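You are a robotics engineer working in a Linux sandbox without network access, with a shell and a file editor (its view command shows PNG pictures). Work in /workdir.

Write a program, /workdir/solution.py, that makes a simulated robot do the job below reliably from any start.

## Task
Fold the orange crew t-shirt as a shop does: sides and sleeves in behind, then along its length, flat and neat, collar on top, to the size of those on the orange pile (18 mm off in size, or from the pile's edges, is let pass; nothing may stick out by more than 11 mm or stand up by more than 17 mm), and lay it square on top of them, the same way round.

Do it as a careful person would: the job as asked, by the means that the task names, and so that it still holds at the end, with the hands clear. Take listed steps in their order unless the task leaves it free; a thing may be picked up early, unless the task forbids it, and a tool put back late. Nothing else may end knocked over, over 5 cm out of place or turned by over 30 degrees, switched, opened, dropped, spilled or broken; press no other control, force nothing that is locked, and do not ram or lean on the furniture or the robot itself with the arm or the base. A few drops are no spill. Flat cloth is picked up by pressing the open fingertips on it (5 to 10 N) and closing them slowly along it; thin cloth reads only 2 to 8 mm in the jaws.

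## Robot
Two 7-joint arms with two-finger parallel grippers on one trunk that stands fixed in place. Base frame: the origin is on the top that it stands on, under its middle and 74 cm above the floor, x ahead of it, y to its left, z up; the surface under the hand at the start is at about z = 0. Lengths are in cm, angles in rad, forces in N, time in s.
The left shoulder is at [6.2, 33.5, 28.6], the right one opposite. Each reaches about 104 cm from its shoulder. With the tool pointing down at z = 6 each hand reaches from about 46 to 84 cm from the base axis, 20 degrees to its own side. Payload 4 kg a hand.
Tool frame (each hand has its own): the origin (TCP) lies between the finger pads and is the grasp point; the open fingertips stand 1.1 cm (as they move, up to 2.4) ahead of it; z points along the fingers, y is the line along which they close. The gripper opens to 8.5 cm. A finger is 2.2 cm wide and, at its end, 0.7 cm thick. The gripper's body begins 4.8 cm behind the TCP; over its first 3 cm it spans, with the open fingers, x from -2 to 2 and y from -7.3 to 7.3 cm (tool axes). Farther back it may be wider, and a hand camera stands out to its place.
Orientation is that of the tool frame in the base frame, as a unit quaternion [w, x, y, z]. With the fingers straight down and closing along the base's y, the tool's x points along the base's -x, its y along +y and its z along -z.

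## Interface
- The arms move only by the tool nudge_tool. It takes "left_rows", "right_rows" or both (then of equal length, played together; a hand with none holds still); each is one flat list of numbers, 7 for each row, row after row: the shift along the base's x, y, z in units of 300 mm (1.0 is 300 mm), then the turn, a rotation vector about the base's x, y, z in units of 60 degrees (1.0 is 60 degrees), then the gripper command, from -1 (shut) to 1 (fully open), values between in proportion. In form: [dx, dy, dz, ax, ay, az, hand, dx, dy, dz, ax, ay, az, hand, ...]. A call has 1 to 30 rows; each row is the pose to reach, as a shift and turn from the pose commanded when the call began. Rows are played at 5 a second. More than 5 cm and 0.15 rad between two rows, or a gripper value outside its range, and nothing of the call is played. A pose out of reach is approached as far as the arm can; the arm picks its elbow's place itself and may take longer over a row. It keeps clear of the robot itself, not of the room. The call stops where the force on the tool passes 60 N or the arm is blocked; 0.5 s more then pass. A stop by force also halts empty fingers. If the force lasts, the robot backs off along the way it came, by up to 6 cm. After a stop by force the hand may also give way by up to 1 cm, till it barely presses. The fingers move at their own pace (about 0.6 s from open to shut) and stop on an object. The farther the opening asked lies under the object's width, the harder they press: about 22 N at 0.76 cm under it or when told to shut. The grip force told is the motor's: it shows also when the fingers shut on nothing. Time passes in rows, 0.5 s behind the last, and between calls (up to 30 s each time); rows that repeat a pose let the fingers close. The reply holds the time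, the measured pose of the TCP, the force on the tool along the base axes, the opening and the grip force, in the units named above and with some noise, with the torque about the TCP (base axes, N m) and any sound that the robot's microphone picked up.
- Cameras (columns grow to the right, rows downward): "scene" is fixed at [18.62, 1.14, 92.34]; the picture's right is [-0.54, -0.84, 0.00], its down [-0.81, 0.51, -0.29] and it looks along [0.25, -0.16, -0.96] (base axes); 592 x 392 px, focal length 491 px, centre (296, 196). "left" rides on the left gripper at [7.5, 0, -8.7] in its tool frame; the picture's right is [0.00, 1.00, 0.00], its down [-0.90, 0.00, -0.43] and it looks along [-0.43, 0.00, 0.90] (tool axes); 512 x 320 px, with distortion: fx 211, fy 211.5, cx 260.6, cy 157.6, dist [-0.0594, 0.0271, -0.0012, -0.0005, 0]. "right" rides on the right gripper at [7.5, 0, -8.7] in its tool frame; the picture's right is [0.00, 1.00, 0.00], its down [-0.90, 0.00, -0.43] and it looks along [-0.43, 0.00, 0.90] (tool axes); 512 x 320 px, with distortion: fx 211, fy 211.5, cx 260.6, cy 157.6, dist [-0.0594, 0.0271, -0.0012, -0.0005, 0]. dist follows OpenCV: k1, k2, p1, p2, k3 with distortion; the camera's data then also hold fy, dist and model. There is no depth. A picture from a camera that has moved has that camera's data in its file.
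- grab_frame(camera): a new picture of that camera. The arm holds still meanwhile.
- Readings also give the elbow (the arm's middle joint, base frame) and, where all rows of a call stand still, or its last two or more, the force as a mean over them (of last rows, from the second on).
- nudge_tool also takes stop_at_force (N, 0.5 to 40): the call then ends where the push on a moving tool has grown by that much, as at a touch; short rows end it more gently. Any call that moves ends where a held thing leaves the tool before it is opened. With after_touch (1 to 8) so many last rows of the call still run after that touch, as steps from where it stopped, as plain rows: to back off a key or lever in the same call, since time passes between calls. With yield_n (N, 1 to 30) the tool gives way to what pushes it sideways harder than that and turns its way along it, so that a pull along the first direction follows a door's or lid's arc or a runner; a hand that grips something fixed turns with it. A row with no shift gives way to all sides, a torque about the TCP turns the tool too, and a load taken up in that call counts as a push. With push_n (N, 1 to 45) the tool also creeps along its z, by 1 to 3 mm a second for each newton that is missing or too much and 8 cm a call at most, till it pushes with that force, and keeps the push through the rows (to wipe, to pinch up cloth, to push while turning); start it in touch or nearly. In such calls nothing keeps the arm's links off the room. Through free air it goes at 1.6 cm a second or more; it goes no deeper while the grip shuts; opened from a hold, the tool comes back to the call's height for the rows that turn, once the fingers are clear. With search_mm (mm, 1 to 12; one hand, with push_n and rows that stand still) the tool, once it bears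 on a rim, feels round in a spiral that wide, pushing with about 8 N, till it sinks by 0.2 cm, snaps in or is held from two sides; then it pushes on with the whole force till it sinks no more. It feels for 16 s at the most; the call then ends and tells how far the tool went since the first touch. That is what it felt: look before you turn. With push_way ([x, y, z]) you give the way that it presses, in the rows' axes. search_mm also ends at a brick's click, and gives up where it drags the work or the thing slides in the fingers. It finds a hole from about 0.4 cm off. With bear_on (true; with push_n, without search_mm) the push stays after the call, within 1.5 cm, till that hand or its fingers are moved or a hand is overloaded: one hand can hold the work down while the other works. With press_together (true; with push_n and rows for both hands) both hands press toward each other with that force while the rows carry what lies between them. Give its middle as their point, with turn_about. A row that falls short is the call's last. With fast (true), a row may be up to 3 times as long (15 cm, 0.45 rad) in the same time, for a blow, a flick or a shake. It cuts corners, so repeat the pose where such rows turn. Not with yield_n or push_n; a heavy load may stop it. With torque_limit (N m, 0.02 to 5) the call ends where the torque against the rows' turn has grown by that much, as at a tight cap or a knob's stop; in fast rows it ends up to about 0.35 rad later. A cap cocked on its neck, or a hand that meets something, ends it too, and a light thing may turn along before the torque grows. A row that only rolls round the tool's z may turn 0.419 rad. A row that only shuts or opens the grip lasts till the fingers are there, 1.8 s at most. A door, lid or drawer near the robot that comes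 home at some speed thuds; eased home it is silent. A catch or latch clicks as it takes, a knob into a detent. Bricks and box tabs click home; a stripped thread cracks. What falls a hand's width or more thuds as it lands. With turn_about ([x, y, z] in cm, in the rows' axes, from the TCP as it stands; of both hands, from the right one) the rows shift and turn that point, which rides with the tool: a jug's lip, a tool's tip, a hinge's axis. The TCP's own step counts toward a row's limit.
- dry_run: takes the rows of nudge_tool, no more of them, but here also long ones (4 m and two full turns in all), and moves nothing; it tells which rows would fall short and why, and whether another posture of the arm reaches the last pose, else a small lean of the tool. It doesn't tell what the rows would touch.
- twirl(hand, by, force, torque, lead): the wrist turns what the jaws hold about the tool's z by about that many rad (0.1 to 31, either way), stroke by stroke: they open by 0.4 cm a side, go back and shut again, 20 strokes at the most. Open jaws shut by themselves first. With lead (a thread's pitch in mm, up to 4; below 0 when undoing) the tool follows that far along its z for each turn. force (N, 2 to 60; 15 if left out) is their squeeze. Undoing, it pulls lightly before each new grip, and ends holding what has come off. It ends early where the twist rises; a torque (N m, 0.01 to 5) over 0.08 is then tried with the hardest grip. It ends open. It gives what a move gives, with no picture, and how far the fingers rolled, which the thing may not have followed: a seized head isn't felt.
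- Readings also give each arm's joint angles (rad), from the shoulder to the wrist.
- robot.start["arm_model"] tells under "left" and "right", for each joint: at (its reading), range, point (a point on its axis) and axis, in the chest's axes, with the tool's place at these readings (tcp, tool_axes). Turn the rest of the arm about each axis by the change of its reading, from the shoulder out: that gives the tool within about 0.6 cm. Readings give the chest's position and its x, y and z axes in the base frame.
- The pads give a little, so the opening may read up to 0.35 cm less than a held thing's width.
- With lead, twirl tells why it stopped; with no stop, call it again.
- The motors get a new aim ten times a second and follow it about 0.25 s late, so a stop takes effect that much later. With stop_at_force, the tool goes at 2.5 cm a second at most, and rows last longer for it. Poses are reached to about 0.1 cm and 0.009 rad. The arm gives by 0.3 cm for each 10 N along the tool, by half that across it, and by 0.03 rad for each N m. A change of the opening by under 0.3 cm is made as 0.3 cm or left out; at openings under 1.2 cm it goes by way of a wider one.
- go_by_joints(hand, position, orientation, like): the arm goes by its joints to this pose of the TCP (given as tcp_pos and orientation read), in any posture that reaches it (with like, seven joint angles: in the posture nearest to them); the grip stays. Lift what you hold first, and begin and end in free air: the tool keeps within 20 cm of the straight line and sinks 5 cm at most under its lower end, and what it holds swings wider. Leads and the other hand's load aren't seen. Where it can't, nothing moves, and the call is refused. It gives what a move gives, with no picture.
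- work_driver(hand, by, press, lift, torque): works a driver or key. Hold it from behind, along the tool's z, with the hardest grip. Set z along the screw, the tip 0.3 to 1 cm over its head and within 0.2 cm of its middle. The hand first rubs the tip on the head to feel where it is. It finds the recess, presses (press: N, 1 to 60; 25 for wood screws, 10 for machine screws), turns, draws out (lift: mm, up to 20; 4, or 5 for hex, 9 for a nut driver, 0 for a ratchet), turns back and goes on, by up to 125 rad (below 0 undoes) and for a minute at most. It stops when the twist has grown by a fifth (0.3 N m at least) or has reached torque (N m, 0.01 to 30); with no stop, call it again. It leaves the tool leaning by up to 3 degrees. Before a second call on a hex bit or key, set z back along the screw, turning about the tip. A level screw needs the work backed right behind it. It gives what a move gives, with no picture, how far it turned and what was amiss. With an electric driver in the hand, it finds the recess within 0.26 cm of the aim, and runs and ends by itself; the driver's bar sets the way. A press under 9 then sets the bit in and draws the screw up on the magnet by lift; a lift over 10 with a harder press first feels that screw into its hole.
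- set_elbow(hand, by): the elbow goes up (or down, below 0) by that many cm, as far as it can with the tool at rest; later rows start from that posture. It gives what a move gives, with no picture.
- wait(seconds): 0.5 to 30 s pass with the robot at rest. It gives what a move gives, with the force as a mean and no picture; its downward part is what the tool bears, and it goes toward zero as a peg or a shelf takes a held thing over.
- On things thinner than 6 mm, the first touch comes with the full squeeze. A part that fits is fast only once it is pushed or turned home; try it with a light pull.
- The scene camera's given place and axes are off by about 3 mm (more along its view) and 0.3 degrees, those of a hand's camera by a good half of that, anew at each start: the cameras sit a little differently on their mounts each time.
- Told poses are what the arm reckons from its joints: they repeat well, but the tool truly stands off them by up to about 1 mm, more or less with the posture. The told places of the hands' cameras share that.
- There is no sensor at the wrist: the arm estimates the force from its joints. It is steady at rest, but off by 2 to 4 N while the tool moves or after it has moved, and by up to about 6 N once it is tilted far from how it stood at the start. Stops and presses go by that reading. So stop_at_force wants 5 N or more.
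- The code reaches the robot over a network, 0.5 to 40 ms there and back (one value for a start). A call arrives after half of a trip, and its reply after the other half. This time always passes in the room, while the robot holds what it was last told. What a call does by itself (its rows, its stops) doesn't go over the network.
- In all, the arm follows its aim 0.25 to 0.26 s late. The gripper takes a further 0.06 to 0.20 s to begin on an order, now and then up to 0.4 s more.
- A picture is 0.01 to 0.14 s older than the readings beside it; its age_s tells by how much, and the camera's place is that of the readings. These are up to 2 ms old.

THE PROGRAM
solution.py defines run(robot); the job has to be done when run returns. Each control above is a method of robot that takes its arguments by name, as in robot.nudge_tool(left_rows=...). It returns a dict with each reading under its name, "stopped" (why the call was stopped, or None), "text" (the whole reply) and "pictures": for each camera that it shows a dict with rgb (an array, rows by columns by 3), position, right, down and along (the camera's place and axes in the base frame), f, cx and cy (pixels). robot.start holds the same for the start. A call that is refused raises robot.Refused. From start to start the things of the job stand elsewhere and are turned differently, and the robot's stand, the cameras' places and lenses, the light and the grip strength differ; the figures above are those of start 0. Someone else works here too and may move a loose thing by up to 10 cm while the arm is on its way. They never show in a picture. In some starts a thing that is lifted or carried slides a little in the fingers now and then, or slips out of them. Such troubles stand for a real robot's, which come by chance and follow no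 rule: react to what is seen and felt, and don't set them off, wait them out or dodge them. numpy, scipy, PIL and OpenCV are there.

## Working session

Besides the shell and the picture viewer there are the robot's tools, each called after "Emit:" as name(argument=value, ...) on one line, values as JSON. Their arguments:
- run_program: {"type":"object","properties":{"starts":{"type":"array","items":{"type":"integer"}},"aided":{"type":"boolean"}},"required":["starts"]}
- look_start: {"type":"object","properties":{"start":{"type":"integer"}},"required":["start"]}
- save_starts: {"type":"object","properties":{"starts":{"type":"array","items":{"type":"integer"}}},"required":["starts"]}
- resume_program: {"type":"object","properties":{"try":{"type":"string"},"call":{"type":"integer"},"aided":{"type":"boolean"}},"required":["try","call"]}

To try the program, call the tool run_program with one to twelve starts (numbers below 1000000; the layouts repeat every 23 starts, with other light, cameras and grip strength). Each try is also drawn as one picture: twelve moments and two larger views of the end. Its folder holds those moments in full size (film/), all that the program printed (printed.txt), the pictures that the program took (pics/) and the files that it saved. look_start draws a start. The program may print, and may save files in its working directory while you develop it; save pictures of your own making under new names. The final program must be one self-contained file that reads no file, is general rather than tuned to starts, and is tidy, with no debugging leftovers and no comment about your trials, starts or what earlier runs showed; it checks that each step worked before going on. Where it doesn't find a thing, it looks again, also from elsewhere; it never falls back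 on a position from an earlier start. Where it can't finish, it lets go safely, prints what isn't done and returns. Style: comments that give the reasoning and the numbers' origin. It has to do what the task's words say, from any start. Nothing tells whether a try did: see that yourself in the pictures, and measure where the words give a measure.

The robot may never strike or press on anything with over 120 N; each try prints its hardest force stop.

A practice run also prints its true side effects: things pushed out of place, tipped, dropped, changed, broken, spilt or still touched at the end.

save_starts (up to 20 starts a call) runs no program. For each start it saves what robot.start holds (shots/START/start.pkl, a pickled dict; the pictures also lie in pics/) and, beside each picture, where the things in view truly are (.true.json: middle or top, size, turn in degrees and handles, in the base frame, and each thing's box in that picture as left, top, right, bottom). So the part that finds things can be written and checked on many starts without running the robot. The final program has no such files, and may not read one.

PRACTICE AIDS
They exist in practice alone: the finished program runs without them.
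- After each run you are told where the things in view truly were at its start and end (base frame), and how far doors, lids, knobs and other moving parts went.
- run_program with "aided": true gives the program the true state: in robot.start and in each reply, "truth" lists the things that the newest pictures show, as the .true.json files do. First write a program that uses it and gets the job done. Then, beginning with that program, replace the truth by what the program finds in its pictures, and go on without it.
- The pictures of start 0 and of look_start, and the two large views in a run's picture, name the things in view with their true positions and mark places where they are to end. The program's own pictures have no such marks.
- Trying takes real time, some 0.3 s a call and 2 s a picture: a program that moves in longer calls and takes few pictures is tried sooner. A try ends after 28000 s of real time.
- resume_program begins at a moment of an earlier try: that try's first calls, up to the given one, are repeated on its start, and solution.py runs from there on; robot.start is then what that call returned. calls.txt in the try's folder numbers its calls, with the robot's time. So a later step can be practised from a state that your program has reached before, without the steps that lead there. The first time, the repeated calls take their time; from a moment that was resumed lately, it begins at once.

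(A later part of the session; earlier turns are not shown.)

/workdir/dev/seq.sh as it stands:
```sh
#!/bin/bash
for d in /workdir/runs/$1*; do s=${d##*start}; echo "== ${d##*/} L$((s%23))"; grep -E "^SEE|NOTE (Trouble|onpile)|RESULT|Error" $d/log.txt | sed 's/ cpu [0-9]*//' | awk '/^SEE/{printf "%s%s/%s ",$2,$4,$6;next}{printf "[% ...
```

View /workdir/dev/v.png

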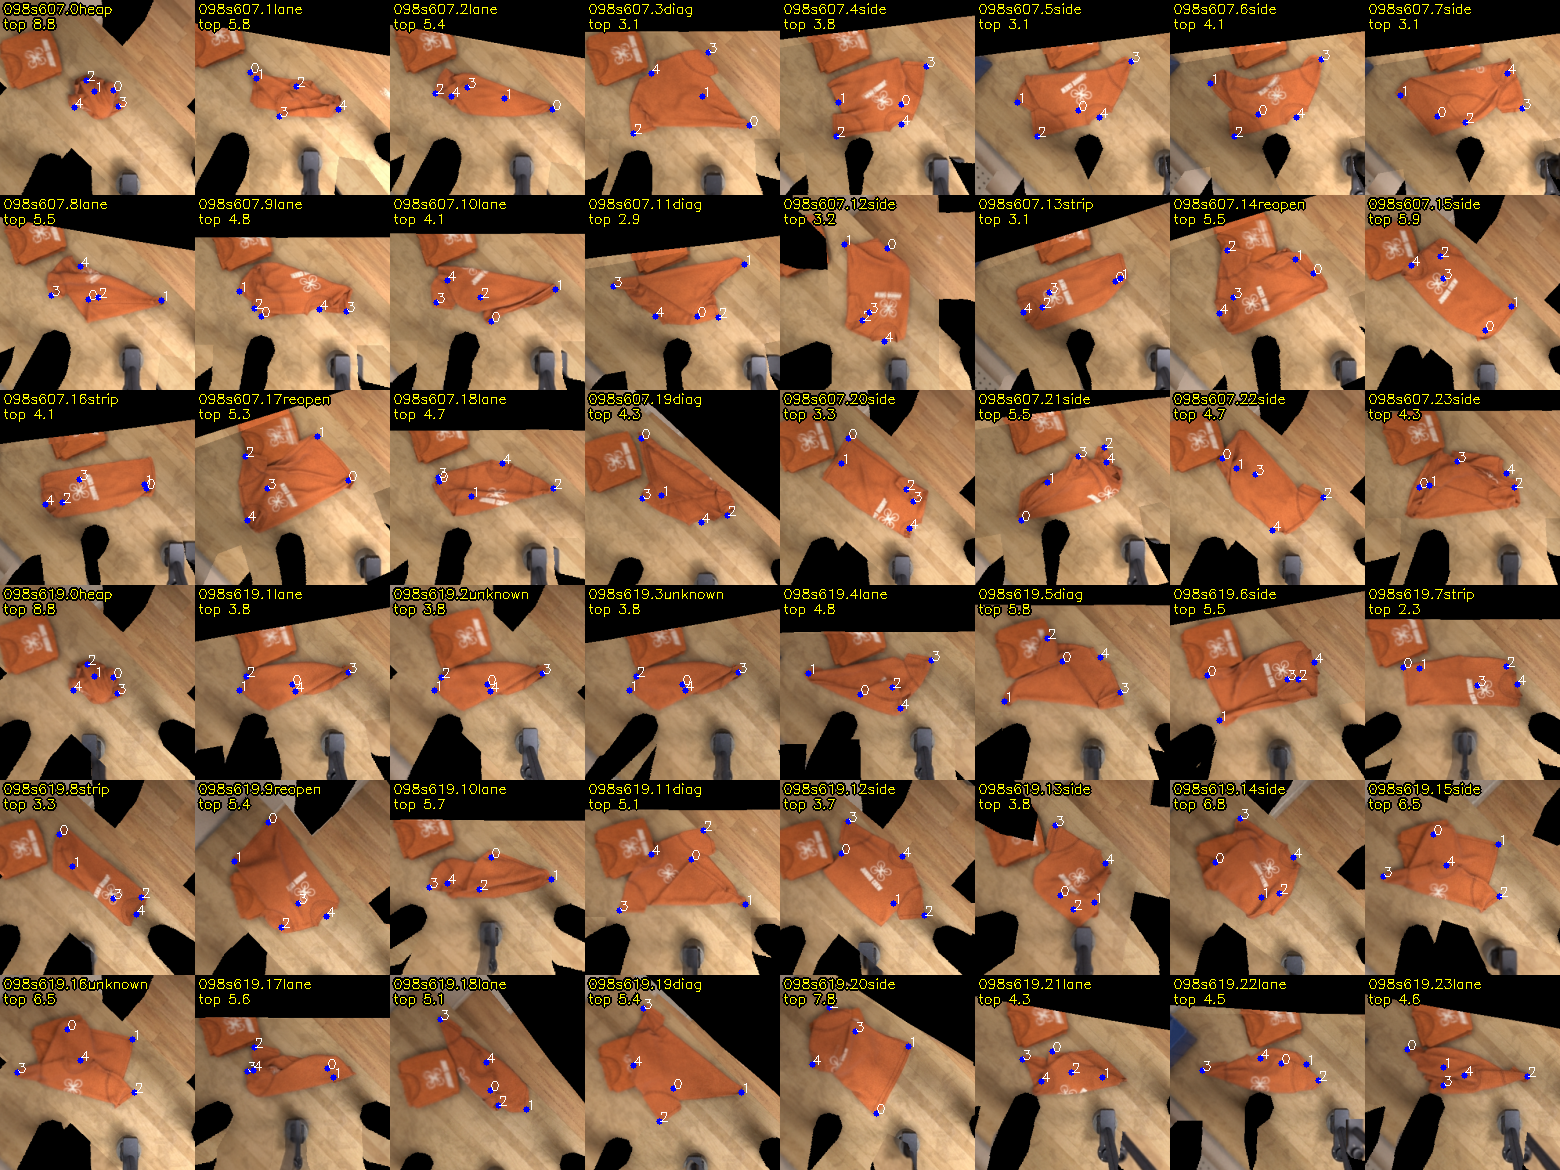

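```bash
cd /workdir; grep -E "^SEE|NOTE (strip|lay|ready|stay|choice)" runs/098_start607/log.txt | sed 's/ cpu [0-9]*//; s/NOTE //; s/, / /g' | sed -n 8,75p | cut -c1-170; for s in 600 608; do grep -A1 "^SEE strip" runs/098_start$s/log.txt | cut -c1-150; done
```

```text
choice 5.0 [[22.5 -15.7] [54.2 6.4]]
choice 5.5 [[49.7 24.4] [18.7 34.8]]
lay ('right' 'left') [18.0 28.0] -80 -170 13 4.41 2.97 1.25
choice 6.0 [[45.8 -1.7] [41.5 32.1]]
SEE side area 1045 print 58 unseen 0.0 centre [29.2 25.5]
strip 45.2 [10.9 25.9 26.7 27.9 29.3 27.4 27.3 21.0 12.7] [-8.7 7.3] [-6.0 0.6 -0.6 -0.2 3.0]
ready 0.39 50.75 21.1 [32.3 24.4]
ready 0.26 7.41 28.2 [12.7 13.9]
choice 5.0 [[19.8 10.6] [34.7 46.7]]
lay ('right' 'left') [24.0 16.0] -90 180 13 2.52 2.23 1.53
choice 5.0 [[43.7 5.2] [34.7 46.7]]
lay ('right' 'left') [40.0 38.0] -80 10 10 1.99 1.7 1.48
choice 5.6 [[46.0 17.2] [21.5 44.3]]
SEE side area 993 print 67 unseen 0.0 centre [27.6 40.4]
strip 50.2 [9.6 26.2 25.9 24.2 23.6 23.2 20.5 18.8 15.6] [-4.9 10.3] [4.4 -0.7 -0.4 0.5 3.3]
ready 0.23 112.41 26.8 [26.8 16.6]
ready 0.34 11.16 27.7 [15.5 22.6]
choice 3.2 [[28.1 64.2] [44.8 16.7]]
lay ('left' 'right') [40.0 38.0] 100 10 10 2.16 2.07 1.97
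choice 5.2 [[21.6 23.3] [36.6 60.4]]
SEE side area 957 print 53 unseen 0.0 centre [27.6 37.1]
strip 47.6 [10.8 27.8 24.5 23.0 22.7 21.8 22.5 19.5 20.2] [-4.2 9.1] [6.9 -2.5 -1.7 0.4 7.5]
ready 0.25 2.89 49.4 [-2.9 24.5]
ready 0.33 3.63 33.0 [9.1 19.3]
choice 5.6 [[21.5 19.9] [11.0 52.8]]
lay ('right' 'left') [24.0 16.0] -90 180 13 2.81 2.19 1.53
choice 5.6 [[16.0 28.6] [34.4 62.0]]
choice 5.8 [[21.5 19.9] [39.0 56.5]]
lay ('right' 'left') [40.0 38.0] -80 10 10 1.8 1.6 1.48
choice 6.2 [[16.0 28.6] [39.0 56.5]]
SEE side area 1082 print 2 unseen 0.0 centre [28.8 36.7]
lay ('left',) [24.0 -12.0] -10 -100 64 0.08 0.05 0.03
SEE lane area 721 print 19 unseen 0.0 centre [28. 15.]
lay ('left',) [30.0 -4.0] 0 -90 64 0.26 0.17 0.11
SEE lane area 793 print 42 unseen 0.0 centre [30.4 20. ]
lay ('left',) [30.0 -4.0] 0 -90 64 0.24 0.16 0.11
SEE lane area 810 print 26 unseen 0.0 centre [28.8 24. ]
lay ('left' 'right') [40.0 32.0] 100 10 24 2.34 2.18 2.1
SEE diag area 886 print 0 unseen 0.0 centre [31.7 31.4]
choice 3.1 [[18.4 24.5] [44.2 4.9]]
lay ('left' 'right') [36.0 20.0] 180 90 13 3.59 2.65 1.36
choice 5.3 [[21.4 15.6] [38.3 52.2]]
SEE side area 1028 print 58 unseen 0.0 centre [33.3  8.3]
strip 43.8 [16.5 20.8 25.6 26.9 26.9 26.4 26.4 25.4 15.8] [3.8 5.4] [-3.2 1.4 0.9 -0.6 2.6]
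ready 0.99 1.5 46.2 [0.9 12.5]
ready 0.28 0.54 40.3 [6.2 18.5]
lay ('left' 'right') [36.0 38.0] 110 20 -6 4.78 4.55 4.02
SEE strip area 920 print 64 unseen 0.0 centre [27.7 36.9]
strip 48.7 [12.1 15.6 18.4 20.2 20.8 20.7 20.6 20.7 20.8] [-1.6 -1.1] [-1.0 0.3 0.4 -0.2 -1.1]
ready 0.53 17.73 45.8 [-0.8 3.6]
ready 0.7 5.68 47.6 [-0.7 6.2]
lay ('left' 'right') [24.0 28.0] 110 -160 36 3.12 2.76 1.73
lay ('left' 'right') [40.0 34.0] 100 10 29 4.17 4.0 3.86
SEE reopen area 1017 print 56 unseen 0.0 centre [30.5 32.7]
strip 47.7 [15.9 20.9 20.0 21.0 21.6 22.3 22.8 23.7 25.4] [2.0 2.4] [1.8 0.4 0.3 -0.2 -1.1]
ready 0.6 5.89 46.1 [0.1 6.0]
ready 0.42 38.99 32.2 [22.7 32.3]
choice 4.8 [[46.4 16.1] [40.4 52.6]]
lay ('right' 'left') [44.0 4.0] -130 -40 10 3.34 2.32 1.75
SEE side area 1067 print 62 unseen 0.0 centre [34.5 10.2]
strip 46.2 [21.3 22.5 24.1 25.0 24.9 25.0 25.4 25.3 24.2] [4.3 2.7] [-1.4 0.2 0.5 -0.3 -1.1]
ready 1.0 2.3 41.7 [1.7 10.3]
ready 0.44 0.14 45.9 [-0.0 12.5]
lay ('left' 'right') [36.0 32.0] 100 10 -6 4.56 4.21 3.94
SEE strip area 923 print 62 unseen 0.0 centre [27.9 32.4]
strip 49.7 [15.5 16.2 18.1 19.4 19.5 20.0 20.3 20.2 20.2] [0.8 -1.2] [-0.4 0.0 0.2 -0.1 -0.4]
ready 1.61 0.55 46.1 [2.4 12.2]
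ready 0.93 8.19 49.0 [-0.6 3.7]
SEE strip area 885 print 51 unseen 0.0 centre [37.7 21.3]
NOTE strip 47.1 [19.5, 19.4, 19.0, 18.9, 18.9, 18.6, 18.8, 18.7, 19.0] [-0.6, -2.2] [-0.2, 0.2, -0.1, 0.1, -0.6] cpu 115
--
SEE strip area 890 print 57 unseen 0.0 centre [48.8 14.9]
NOTE strip 47.8 [19.4, 19.2, 18.9, 18.9, 18.7, 18.4, 18.7, 18.8, 18.4] [-1.0, -1.5] [0.1, 0.1, -0.2, 0.1, 0.1] cpu 119
SEE strip area 898 print 55 unseen 0.0 centre [42.3 13.8]
NOTE strip 47.8 [19.8, 19.4, 18.7, 18.7, 18.7, 18.9, 19.1, 19.0, 18.9] [-0.8, -2.7] [-0.1, 0.1, -0.0, 0.0, -0.2] cpu 116
--
SEE strip area 896 print 56 unseen 0.0 centre [48.6 11.2]
NOTE strip 48.3 [18.7, 19.0, 18.9, 18.5, 18.7, 18.7, 18.7, 18.9, 18.7] [-0.3, -1.4] [0.2, 0.1, -0.1, 0.0, 0.3] cpu 119
```

```bash
cd /workdir; wc -l src/*.py; cat src/a_base.py src/b_rig.py
```

```text
   250 src/a_base.py
   351 src/b_rig.py
   226 src/c_see.py
   223 src/d_bench.py
   182 src/e_shirt.py
   458 src/f_hands.py
   470 src/g_job.py
   328 src/h_pile.py
  2488 total
import contextlib
import itertools
import time

import cv2
import numpy as np
from scipy import interpolate, ndimage, optimize
from scipy.spatial.transform import Rotation

HANDS = ("left", "right")
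OTHER = {"left": "right", "right": "left"}
UP = np.array([0.0, 0.0, 1.0])
OPEN = 8.5                      # the gripper's full opening


class Trouble(Exception):
    """A step did not work; the shirt is looked at anew."""


class Lost(Exception):
    """The job cannot be finished."""


# ------------------------------------------------------------------ geometry

def unit(v):
    v = np.asarray(v, float)
    return v / np.maximum(np.linalg.norm(v, axis=-1, keepdims=True), 1e-9)


def norm(v):
    return np.linalg.norm(v, axis=-1)


def dot(a, b):
    return (a * b).sum(-1)


def at(xy, z=0.0):
    """The point over xy at the height z."""
    return np.array([xy[0], xy[1], z], float)


def heading(degrees):
    return np.stack([np.cos(np.radians(degrees)), np.sin(np.radians(degrees))], -1)


def bearing(v):
    return np.degrees(np.arctan2(v[..., 1], v[..., 0]))


def left_of(v):
    return np.stack([-v[..., 1], v[..., 0]], -1)


def wrap(degrees):
    return (degrees + 180.0) % 360.0 - 180.0


def short(value, wanted):
    """By how much a value falls short of the one wanted."""
    return np.maximum(wanted - value, 0.0)


def turned(v, degrees):
    c, s = heading(degrees)
    return np.asarray(v, float) @ np.array([[c, s], [-s, c]])


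class Frame:
    """An origin on the top and two directions; as arrays, many frames at once."""

    def __init__(self, origin, first, second):
        self.origin, self.first, self.second = (np.array(v, float) for v in (origin, first, second))

    def __getitem__(self, i):
        return Frame(self.origin[i], self.first[i], self.second[i])

    def way(self, uv):
        """Directions in the frame as directions on the top."""
        uv = np.asarray(uv, float)
        first, second = (v if uv.ndim == 1 else v[..., None, :] for v in (self.first, self.second))
        return uv[..., :1] * first + uv[..., 1:] * second

    def world(self, uv):
        return self.way(uv) + (self.origin if np.ndim(uv) == 1 else self.origin[..., None, :])

    def local(self, xy):
        return np.stack([dot(xy - self.origin, v) for v in (self.first, self.second)], -1)

    def moved(self, pivot, shift, degrees):
        """This frame, shifted and turned about a point of its own."""
        first = heading(bearing(self.first) + degrees)
        second = left_of(first) * np.expand_dims(self.handedness(), -1)
        return Frame(self.world(pivot) + shift - pivot[0] * first - pivot[1] * second, first, second)

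    def handedness(self):
        return np.sign(dot(left_of(self.first), self.second))


def facing(xy, degrees):
    return Frame(xy, heading(degrees), heading(degrees + 90))


def spin(axis, degrees):
    return Rotation.from_rotvec(unit(axis) * np.radians(degrees)).as_matrix()


def turns(axis, angles):
    """Rotation matrices about one unit axis, for an array of angles in rad."""
    k = np.cross(np.eye(3), axis)
    a = np.asarray(angles, float)[..., None, None]
    return np.eye(3) + np.sin(a) * k + (1 - np.cos(a)) * (k @ k)


def turn_between(r0, r1):
    return Rotation.from_matrix(r1 @ np.swapaxes(r0, -1, -2)).as_rotvec()


def tool_down(closing, lean=(0.0, 0.0)):
    """The tool pointing down and closing along a level direction, then leaned:
    the fingers point toward `lean`, by as many degrees as that vector is long."""
    y = at(unit(closing))
    r = np.column_stack([np.cross(y, -UP), y, -UP])
    return spin(np.cross(at(lean), UP), norm(lean)) @ r if norm(lean) > 1e-6 else r


def fingertip(opening):
    """How far the fingertips stand ahead of the TCP. They swing on 5.7 cm links;
    the arc is fitted to the given 1.1 cm (open) and 2.4 cm (shut)."""
    return 1.1 + 5.715 * (np.sqrt(1 - (opening / 11.43 - 0.103) ** 2) - 0.767)


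def tips_at(point, r, opening):
    """The TCP that sets the fingertips (2.2 cm wide, 0.7 thick) down round a point."""
    return point - r[:, 2] * fingertip(opening) + UP * (np.abs(r[2, :2]) @ (1.1, opening / 2 + 0.35))


# ---------------------------------------------------------------- kinematics

UPPER_ARM, FOREARM, WRIST_TO_TCP = 42.1, 31.45, 30.95      # from the arm model
CAMERA_PLACE = np.array([7.5, 0.0, -8.7])                   # in the tool frame
CAMERA_PITCH = 25.6             # degrees by which it looks in toward the fingers

# The hand as spheres in the tool frame (x, y, z, radius): fingers, knuckles,
# body, flange, hand camera, and the housing that stands out behind that.
HAND_SPHERES = np.array([
    [0, 1.6, 0.5, 1.6], [0, -1.6, 0.5, 1.6], [0, 3.8, -5.5, 3.0], [0, -3.8, -5.5, 3.0],
    [0, 0, -10.5, 4.3], [0, 0, -17, 4.5], [0, 0, -24, 4.5],
    [7.7, 0, -10, 2.8], [5.5, 2.3, -16.5, 3.0], [5.5, -2.3, -16.5, 3.0]])
ARM_RADII = np.array([5.2] * 4 + [5.2] * 4 + [5.8] + [4.6] * 3 + [5.2])
RADII = np.r_[ARM_RADII, HAND_SPHERES[:, 3]]
N_COLUMN, ELBOW = 4, 8          # the first spheres are the fixed column


class Arm:
    """One arm's kinematics, for many postures at once (rows of seven angles)."""

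    def __init__(self, start, hand):
        model = start["arm_model"][hand]
        chest = np.array(start["chest position"])
        self.reading = np.array(model["at"])
        self.low, self.high = np.array(model["range"]).T
        self.points = np.array(model["point"]) + chest
        self.axes = unit(model["axis"])
        self.tcp = np.array(model["tcp"]) + chest
        self.tool = Rotation.from_matrix(np.array(model["tool_axes"]).T).as_matrix()
        _, self.upright, points, axes = (v[0] for v in self.forward(np.zeros((1, 7))))
        self.shoulder = at(points[0], points[1, 2])
        # Upright, the joints' axes alternate between +-z and +-y.
        self.signs = np.sign(axes[:, 1] + axes[:, 2])

    def forward(self, q):
        """TCP, tool axes, and each joint's point and axis."""
        r, shift = np.tile(np.eye(3), (len(q), 1, 1)), np.zeros((len(q), 3))
        points, axes = [], []
        for i in range(7):
            points.append(r @ self.points[i] + shift)
            axes.append(r @ self.axes[i])
            r = r @ turns(self.axes[i], q[:, i] - self.reading[i])
            shift = points[i] - r @ self.points[i]
        return r @ self.tcp + shift, r @ self.tool, np.stack(points, 1), np.stack(axes, 1)

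    def follow(self, q, p, r, steps=2):
        """Least joint motion to a nearby pose: this is how the arm plays rows."""
        for _ in range(steps):
            tcp, tool, points, axes = self.forward(q)
            error = np.concatenate([(p - tcp) / 100, 0.3 * turn_between(tool, r)], 1)
            jac = np.concatenate([np.cross(axes, tcp[:, None] - points) / 100, 0.3 * axes], 2)
            damped = np.swapaxes(jac, 1, 2) @ jac + 1e-4 * np.eye(6)
            q = q + (jac @ np.linalg.solve(damped, error[..., None]))[..., 0]
            q = np.clip(q, self.low, self.high)
        return q

    def postures(self, p, r, swivel):
        """Elbow-up postures for poses, the elbow swung by `swivel` rad about the
        line from the shoulder to the wrist."""
        def zyz(m):
            return (np.arctan2(m[:, 1, 2], m[:, 0, 2]), np.arccos(np.clip(m[:, 2, 2], -1, 1)),
                    np.arctan2(m[:, 2, 1], -m[:, 2, 0]))

        y = np.array([0.0, 1.0, 0.0])
        line = p - WRIST_TO_TCP * r[:, :, 2] - self.shoulder
        d = np.clip(norm(line), 15.0, UPPER_ARM + FOREARM - 0.1)
        elbow = np.arccos((d ** 2 - UPPER_ARM ** 2 - FOREARM ** 2) / (2 * UPPER_ARM * FOREARM))
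        raised = np.arctan2(FOREARM * np.sin(elbow), UPPER_ARM + FOREARM * np.cos(elbow))
        pitch = np.arccos(unit(line)[:, 2]) - raised
        upper = (Rotation.from_rotvec(unit(line) * swivel[:, None]).as_matrix()
                 @ turns(UP, np.arctan2(line[:, 1], line[:, 0])) @ turns(y, pitch))
        a, b, c = zyz(upper)
        back = np.abs(c) > np.pi / 2            # the same posture with less twist
        first = np.c_[a + np.pi * back, np.where(back, -b, b), c + np.pi * back]
        wrist = zyz(np.swapaxes(upper @ turns(y, elbow), 1, 2) @ r @ self.upright.T)
        q = np.c_[first, elbow, np.column_stack(wrist)] * self.signs
        return self.follow((q + np.pi) % (2 * np.pi) - np.pi, p, r, 3)

    def spheres(self, q):
        """Centres of the spheres (see RADII) that stand for the arm and hand."""
        tcp, tool, points, _ = self.forward(q)
        shoulder, elbow, wrist = points[:, 1], points[:, 3], points[:, 5]
        arm = [self.shoulder * [1, 1, f] + 0 * tcp for f in (0.1, 0.4, 0.7, 1.0)]
        arm += [shoulder + (elbow - shoulder) * f for f in (0.2, 0.4, 0.6, 0.8, 1.0)]
        arm += [elbow + (wrist - elbow) * f for f in (0.25, 0.5, 0.75, 1.0)]
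        hand = tcp[:, None] + HAND_SPHERES[:, :3] @ np.swapaxes(tool, 1, 2)
        return np.concatenate([np.stack(arm, 1), hand], 1)

    def outward(self, xy):
        return unit(np.asarray(xy)[:2] - self.shoulder[:2])

    def easy_lean(self, p, wish=(0.0, 0.0), way=None, limit=90.0):
        """The lean of the tool (a vector as in tool_down) nearest to `wish` with which
        the arm is at ease at p: elbow neither stretched nor shut nor behind the
        shoulder, wrist not bent to its stop. It departs from `wish` by `limit`
        degrees at most, along `way` (else toward or away from the shoulder)."""
        change = np.arange(-limit, limit + 1, 2.0)
        leans = wish + change[:, None] * (self.outward(p) if way is None else way)
        size = np.radians(norm(leans))
        pointing = np.c_[unit(leans) * np.sin(size)[:, None], -np.cos(size)]
        line = p - WRIST_TO_TCP * pointing - self.shoulder
        d = norm(line)
        elbow = np.arccos(np.clip((d ** 2 - UPPER_ARM ** 2 - FOREARM ** 2)
                                  / (2 * UPPER_ARM * FOREARM), -1, 1))
        out = unit(line[:, :2])
        pitch = np.arctan2((line[:, :2] * self.outward(p)).sum(1), line[:, 2]) - np.arctan2(
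            FOREARM * np.sin(elbow), UPPER_ARM + FOREARM * np.cos(elbow))
        forearm = np.c_[out * np.sin(pitch + elbow)[:, None], np.cos(pitch + elbow)]
        wrist = np.arccos(np.clip((forearm * pointing).sum(1), -1, 1))
        cost = (np.radians(np.abs(change)) + short(70, d) + short(d, 31)
                + 20 * short(1.8, wrist) + 5 * short(pitch, 0))
        return leans[np.argmin(cost)]


# -------------------------------------------------------------------- motion

ROW_SHIFT, ROW_TURN = 4.8, 0.14     # just under a row's limits (5 cm, 0.15 rad)
SWIVELS = np.array([0.0, 0.3, -0.3, 0.6, -0.6, 0.9, -0.9])


class Plan:
    """For each hand that takes part: its poses, the posture to begin in, and a note
    on which of its ways was picked. A plan for cloth also has the hands' holds, the
    frame that it ends in, and its kind."""
    holds = frame = kind = None

    def __init__(self, cost, poses, postures, notes):
        self.cost, self.poses, self.postures, self.notes = cost, poses, postures, notes

    def __len__(self):
        return len(next(iter(self.poses.values())))

    def leg(self, k):
        return {h: poses[k] for h, poses in self.poses.items()}


def attempt(planner, *arguments):
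    """What a planner finds, or None."""
    try:
        return planner(*arguments)
    except Trouble:
        return None


def cheapest(plans):
    return min(filter(None, plans), key=lambda plan: plan.cost, default=None)


class Rig:
    """The two arms: checks moves on the model, then plays them."""

    def __init__(self, robot):
        self.robot = robot
        self.reply = robot.start
        self.arms = {h: Arm(robot.start, h) for h in HANDS}
        self.walls = []             # (normal, offset): the room is where normal . xy < offset
        self.block = None           # the pile, while the hands are to keep off it
        self.aim = {h: self.pose(h) for h in HANDS}
        self.grip = {h: OPEN for h in HANDS}

    # Readings

    def pose(self, hand):
        w, x, y, z = self.reply[hand + "_orientation"]
        return np.array(self.reply[hand + "_tcp_pos"]), Rotation.from_quat([x, y, z, w]).as_matrix()

    def joints(self, hand):
        return np.array([self.reply[hand + "_joint angles"]])

    def spheres(self, hand):
        return self.arms[hand].spheres(self.joints(hand))

    def force(self, hand):
        return np.array(self.reply[hand + "_wrist_force"])

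    def opening(self, hand):
        return self.reply[hand + "_opening"]

    # Checking moves. Costs under 1 are comfort; from 1 on a move is not made.

    @contextlib.contextmanager
    def on_pile(self):
        """Within this, moves may touch the pile."""
        pile, self.block = self.block, None
        try:
            yield
        finally:
            self.block = pile

    def strain(self, hand, q, spheres):
        """Cost of postures: joints near their stops, links near the walls, the top, the
        pile or the camera's mast, the hand near its own column."""
        arm = self.arms[hand]
        margin = np.minimum(q - arm.low, arm.high - q)
        cost = (short(margin, 0.2) / 0.15).max(1) ** 2
        moving, radii = spheres[:, N_COLUMN:], RADII[N_COLUMN:]
        # With the wrist nearly straight, the true elbow may swing 14 cm off the model's.
        stray = np.interp(np.abs(q[:, 5:6]), (0.5, 0.9), (14, 0)) * (np.arange(N_COLUMN, len(RADII)) == ELBOW)
        for normal, offset in self.walls:
            gap = offset - moving[..., :2] @ normal - radii - stray
            cost += (short(gap.min(1), 8.0) / 5.0) ** 2
        gap = spheres[:, len(ARM_RADII) + 4:, 2] - HAND_SPHERES[4:, 3]      # all but the fingers
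        cost += (short(gap.min(1), 4.5) / 2.5) ** 2
        # The mast's foot stands on the base axis, 6 cm in radius and 15 cm high; its
        # pole rises 9 cm behind that.
        foot = norm(moving - np.clip(moving, [-9, 0, 0], [0, 0, 12])) - 6.0
        pole = norm(moving[..., :2] - (-9, 0)) - 4.0
        cost += (short((np.minimum(foot, pole) - radii).min(1), 4.0) / 3.0) ** 2
        if self.block:
            gap = np.hypot(short(0, self.block.distance(moving[..., :2])), short(self.block.top, moving[..., 2])) - radii
            cost += (short(gap.min(1), 3.0) / 2.5) ** 2
        hand_part = spheres[:, len(ARM_RADII):]
        gap = (norm(hand_part[:, :, None] - spheres[:, None, :N_COLUMN + 2])
               - HAND_SPHERES[:, 3, None] - RADII[:N_COLUMN + 2])
        cost += (short(gap.min((1, 2)), 5.0) / 3.0) ** 2
        return cost

    @staticmethod
    def crowding(a, b):
        """Cost of the two arms' nearness; they are to stay 2 cm apart. From a column or an
        upper arm the robot itself keeps 3 cm more."""
        stout = np.arange(len(RADII)) <= ELBOW
        gap = norm(a[:, :, None] - b[:, None]) - RADII[:, None] - RADII - 3.0 * (stout[:, None] | stout)
        return (short(gap.min((1, 2)), 7.0) / 5.0) ** 2

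    def trial(self, hand, ways, start=None):
        """Play one hand's ways, each (price, poses, note), on the model, from every
        elbow place (or from the posture `start`). Returns the playable ones, best
        first, as (cost, way, first posture, spheres at each pose)."""
        if not ways:
            return []
        arm, swivels = self.arms[hand], SWIVELS if start is None else SWIVELS[:1]
        p, r = (np.repeat([[pose[i] for pose in way[1]] for way in ways], len(swivels), 0) for i in (0, 1))
        swivel = np.tile(swivels, len(ways))
        first = q = arm.postures(p[:, 0], r[:, 0], swivel) if start is None else np.repeat(start, len(p), 0)
        worst, track = np.zeros(len(p)), []
        for k in range(p.shape[1]):
            j = max(k - 1, 0)
            shift, turn = p[:, k] - p[:, j], turn_between(r[:, j], r[:, k])
            # Steps of 15 cm or 0.5 rad are short enough for the linear model.
            parts = int(max(norm(shift).max() / 15, norm(turn).max() / 0.5)) + 1
            for f in np.arange(1, parts + 1) / parts:
                goal = p[:, j] + shift * f
                q = arm.follow(q, goal, Rotation.from_rotvec(turn * f).as_matrix() @ r[:, j], 3)
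                spheres = arm.spheres(q)
                missed = short(0.3, norm(arm.forward(q)[0] - goal)) * 3
                worst = np.maximum(worst, self.strain(hand, q, spheres) + missed)
                if worst.min() >= 1:
                    return []
            track.append(spheres)
        cost = worst + 0.1 * swivel ** 2 + np.repeat([way[0] for way in ways], len(swivels))
        cost = np.where(worst < 1, cost + 0.02 * np.abs(first - self.joints(hand)).max(1), np.inf)
        rank = cost.reshape(len(ways), -1).argsort(1).argsort(1).ravel()    # of each way, the three best
        track = np.stack(track, 1)
        return [(cost[i], ways[i // len(swivels)], first[i], track[i])
                for i in np.argsort(cost) if worst[i] < 1 and rank[i] < 3]

    def rehearse(self, ways, breadth=24):
        """The best plan from ways for one hand or both, or None."""
        tried = {}
        for h in ways:
            tried[h] = self.trial(h, ways[h])[:breadth]
            if not tried[h]:
                return None
        best, least = None, np.inf
        for picks in itertools.product(*tried.values()):
            cost = sum(pick[0] for pick in picks)
            if cost < least and len(picks) == 2:
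                near = self.crowding(picks[0][3], picks[1][3]).max()
                cost += near if near < 1 else np.inf
            if cost < least:
                best, least = dict(zip(ways, picks)), cost
        if best is None:
            return None
        return Plan(least, {h: v[1][1] for h, v in best.items()}, {h: v[2] for h, v in best.items()},
                    {h: v[1][2] for h, v in best.items()})

    def choose(self, prices, build, traits=None, tries=100):
        """Rehearse candidates, the cheapest first; build(i) gives one's ways. Those whose
        traits are like a tried one's are put back. Returns the index and the plan of the best."""
        found, order = None, np.array(prices, float)
        while tries > 0 and order.min() < (found[1].cost - 0.05 if found else 12.0):
            i = order.argmin()
            order[i], tries = np.inf, tries - 1
            if traits is not None:
                order += 0.15 * (norm(traits - traits[i]) < 1)
            plan = self.rehearse(build(i))
            if plan:
                plan.cost += prices[i]
                if found is None or plan.cost < found[1].cost:
                    found = (i, plan)
                if plan.cost < prices[i] + 3:
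                    tries = min(tries, 20)
        if found is None:
            raise Trouble("the arms do not reach")
        return found

    def reach(self, hand, xy, way=None, z=2.0, wish=0.0, limit=36.0):
        """A rough price for a hand at xy, z. Its wrist should be 31 to 69 cm from the
        shoulder; for that the tool may lean along `way` (else as it likes), best by
        `wish` degrees. The columns and the mast's foot want 18 cm."""
        shoulder = self.arms[hand].shoulder
        line = xy - shoulder[:2]
        ahead = norm(line) if way is None else dot(line, way)
        lean = np.linspace(-limit, limit, 13)
        back, up = WRIST_TO_TCP * heading(lean).T[::-1]
        d = np.sqrt(dot(line, line)[..., None] - 2 * ahead[..., None] * back + back ** 2 + (z + up - shoulder[2]) ** 2)
        price = (short(d, 31) / 4) ** 2 + (short(69, d) / 3.5) ** 2 + ((lean - wish) / 70) ** 2
        return (price.min(-1) + (short(norm(line), 18) / 6) ** 2 + (short(np.hypot(norm(xy), z), 19) / 6) ** 2
                + (short(norm(xy - self.arms[OTHER[hand]].shoulder[:2]), 18) / 4) ** 2)

    def tangle(self, places):
        """A rough price for both hands at once: seen from above, the arms should stay
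        20 cm apart and not cross."""
        gaps, crossed = [], True
        for hand, side in zip(HANDS, (1, -1)):
            own, other = (places[h] - self.arms[hand].shoulder[:2] for h in (hand, OTHER[hand]))
            gaps.append(norm(other - own * np.clip(dot(other, own) / dot(own, own), 0, 1)[..., None]))
            crossed = crossed & (side * dot(other, left_of(own)) > 0)
        return (short(np.minimum(*gaps) * np.where(crossed, -1, 1), 20) / 13) ** 2

    # Playing moves

    def play(self, *legs, **options):
        """Straight legs, one after the other. A leg maps a hand to (place, axes,
        opening), where None or nothing keeps a value; "step" shortens its rows and
        "rows" is their least number. Returns why the arms stopped early, or None."""
        hands = [h for h in HANDS if any(h in leg for leg in legs)]
        now = {h: (*self.aim[h], self.grip[h]) for h in hands}
        path = []
        for leg in legs:
            new = {h: tuple(old if value is None else value for value, old
                            in zip((*leg.get(h, ()), None, None, None), now[h])) for h in hands}
            turn = {h: turn_between(now[h][1], new[h][1]) for h in hands}
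            size = 3 if options.get("fast") else 1
            n = max(max(norm(new[h][0] - now[h][0]) / leg.get("step", ROW_SHIFT * size),
                        norm(turn[h]) / (ROW_TURN * size)) for h in hands)
            n = max(int(np.ceil(n)), leg.get("rows", 1))
            for f in np.arange(1, n + 1) / n:
                path.append({h: (now[h][0] + (new[h][0] - now[h][0]) * f,
                                 Rotation.from_rotvec(turn[h] * f).as_matrix() @ now[h][1],
                                 now[h][2] + (new[h][2] - now[h][2]) * f) for h in hands})
            now = new
        for i in range(0, len(path), 30):
            part = path[i:i + 30]
            rows = {h + "_rows": [float(v) for p, r, w in (row[h] for row in part) for v in (
                *((p - self.aim[h][0]) / 30), *(turn_between(self.aim[h][1], r) / (np.pi / 3)),
                np.clip(2 * w / OPEN - 1, -1, 1))] for h in hands}
            self.reply = self.robot.nudge_tool(**rows, **options)
            stopped = self.reply["stopped"]
            for h in hands:
                p, r, self.grip[h] = part[-1][h]
                self.aim[h] = (p, r)
                if norm(self.pose(h)[0] - p) > 2.0 or norm(turn_between(self.pose(h)[1], r)) > 0.12:
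                    stopped = stopped or "the pose was not reached"
            if stopped:
                self.aim = {h: self.pose(h) for h in HANDS}
                return stopped
        return None

    def withdraw(self, *legs):
        """Move hands that are meant to be empty: cloth leaving them is no fault."""
        for leg in legs:
            stopped = self.play(leg)
            if stopped and "left the tool" in stopped:
                stopped = self.play(leg)
            if stopped:
                raise Trouble(stopped)

    def move(self, *legs, **options):
        stopped = self.play(*legs, **options)
        if stopped:
            raise Trouble(stopped)

    def swing(self, hand, q):
        """Take an empty hand to a posture by its joints; where the robot finds no way
        for that, by rows along the joints' straight way."""
        now = self.joints(hand)
        places, axes = self.arms[hand].forward(now + (q - now) * np.linspace(0.1, 1, 10)[:, None])[:2]
        p, r = places[-1], axes[-1]
        x, y, z, w = Rotation.from_matrix(r).as_quat()
        try:
            self.reply = self.robot.go_by_joints(
                hand=hand, position=p.tolist(), orientation=[w, x, y, z], like=q.tolist())
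        except self.robot.Refused:
            return self.move(*({hand: pose} for pose in zip(places, axes)))
        self.aim[hand] = (p, r)
        if self.reply["stopped"] or norm(self.pose(hand)[0] - p) > 1.5:
            self.aim[hand] = self.pose(hand)
            raise Trouble(self.reply["stopped"] or "the posture was not reached")

    def way_cost(self, hand, q0, q1, other):
        """Cost of the joints' straight way past the other arm's spheres."""
        q = q0 + (q1 - q0) * np.linspace(0, 1, 13)[1:, None]
        spheres = self.arms[hand].spheres(q)
        low = short((spheres[:, N_COLUMN:, 2] - RADII[N_COLUMN:]).min(1), 6.0) / 2
        return (self.strain(hand, q, spheres) + self.crowding(spheres, other) + low).max()

    def rests(self, hand):
        """Postures in which a hand is out of the way, on its own side."""
        arm = self.arms[hand]
        side = np.sign(arm.shoulder[1])
        poses = []
        for azimuth, height in itertools.product((0, 20, -15, 45, 70), (35, 50)):
            out = heading(side * azimuth)
            p = at(arm.shoulder[:2] + 42 * out, height)
            poses.append((p, tool_down(-left_of(out), arm.easy_lean(p))))
        p, r = (np.array(v) for v in zip(*poses))
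        return arm.postures(p, r, np.zeros(len(p)))

    def take_up(self, postures):
        """Bring the empty hands into postures, one after the other and if need be
        by way of a rest, so that neither meets the other."""
        now = {h: self.joints(h)[0] for h in HANDS}
        routes = [[(h, postures[h]) for h in order] for order in itertools.permutations(postures)]
        routes += [[(h, q)] + route for route in list(routes) for h in HANDS for q in self.rests(h)]

        def cost(route):
            q, total = dict(now), 0.05 * len(route)
            for h, goal in route:
                total += self.way_cost(h, q[h], goal, self.arms[OTHER[h]].spheres(q[OTHER[h]][None]))
                q[h] = goal
            return total

        direct = min(routes[:len(postures)], key=cost)
        for h, goal in direct if cost(direct) < 0.6 else min(routes, key=cost):
            if np.abs(goal - self.joints(h)[0]).max() > 0.01:
                self.swing(h, goal)

    def make_room(self, hand, q, poses):
        """A posture for the other hand that is clear of this one's coming poses."""
        arm, track = self.arms[hand], [q[None]]
        for (p0, r0), (p1, r1) in zip(poses, poses[1:]):
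            for f in (0.25, 0.5, 0.75, 1.0):
                r = Rotation.from_rotvec(turn_between(r0, r1) * f).as_matrix() @ r0
                track.append(arm.follow(track[-1], (p0 + (p1 - p0) * f)[None], r[None], 3))
        swept = arm.spheres(np.concatenate(track))
        other = OTHER[hand]
        options = np.concatenate([self.joints(other), self.rests(other)])
        spheres = self.arms[other].spheres(options)
        cost = [self.crowding(swept, s[None]).max() for s in spheres]
        cost = cost + self.strain(other, options, spheres) + 0.002 * np.arange(len(options))
        return options[np.argmin(cost)]

    def begin(self, plan):
        """Take up a plan's first poses; a hand without a part makes room."""
        postures = dict(plan.postures)
        if len(postures) == 1:
            (hand, poses), = plan.poses.items()
            postures[OTHER[hand]] = self.make_room(hand, postures[hand], poses)
        self.take_up(postures)

    def raise_elbows(self):
        """An elbow that is swung far out may be near a wall; straight up it is not."""
        for h, arm in self.arms.items():
            p, r = self.pose(h)
            top = arm.spheres(arm.postures(p[None], r[None], np.zeros(1)))[0, ELBOW, 2]
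            if top - self.reply[h + "_elbow"][2] > 3:
                self.reply = self.robot.set_elbow(hand=h, by=float(top - self.reply[h + "_elbow"][2] - 1))

    def picture(self, camera):
        pic = dict(self.robot.grab_frame(camera=camera)["pictures"][camera])
        return Picture(pic, camera, {h: self.spheres(h)[0] for h in HANDS})
```

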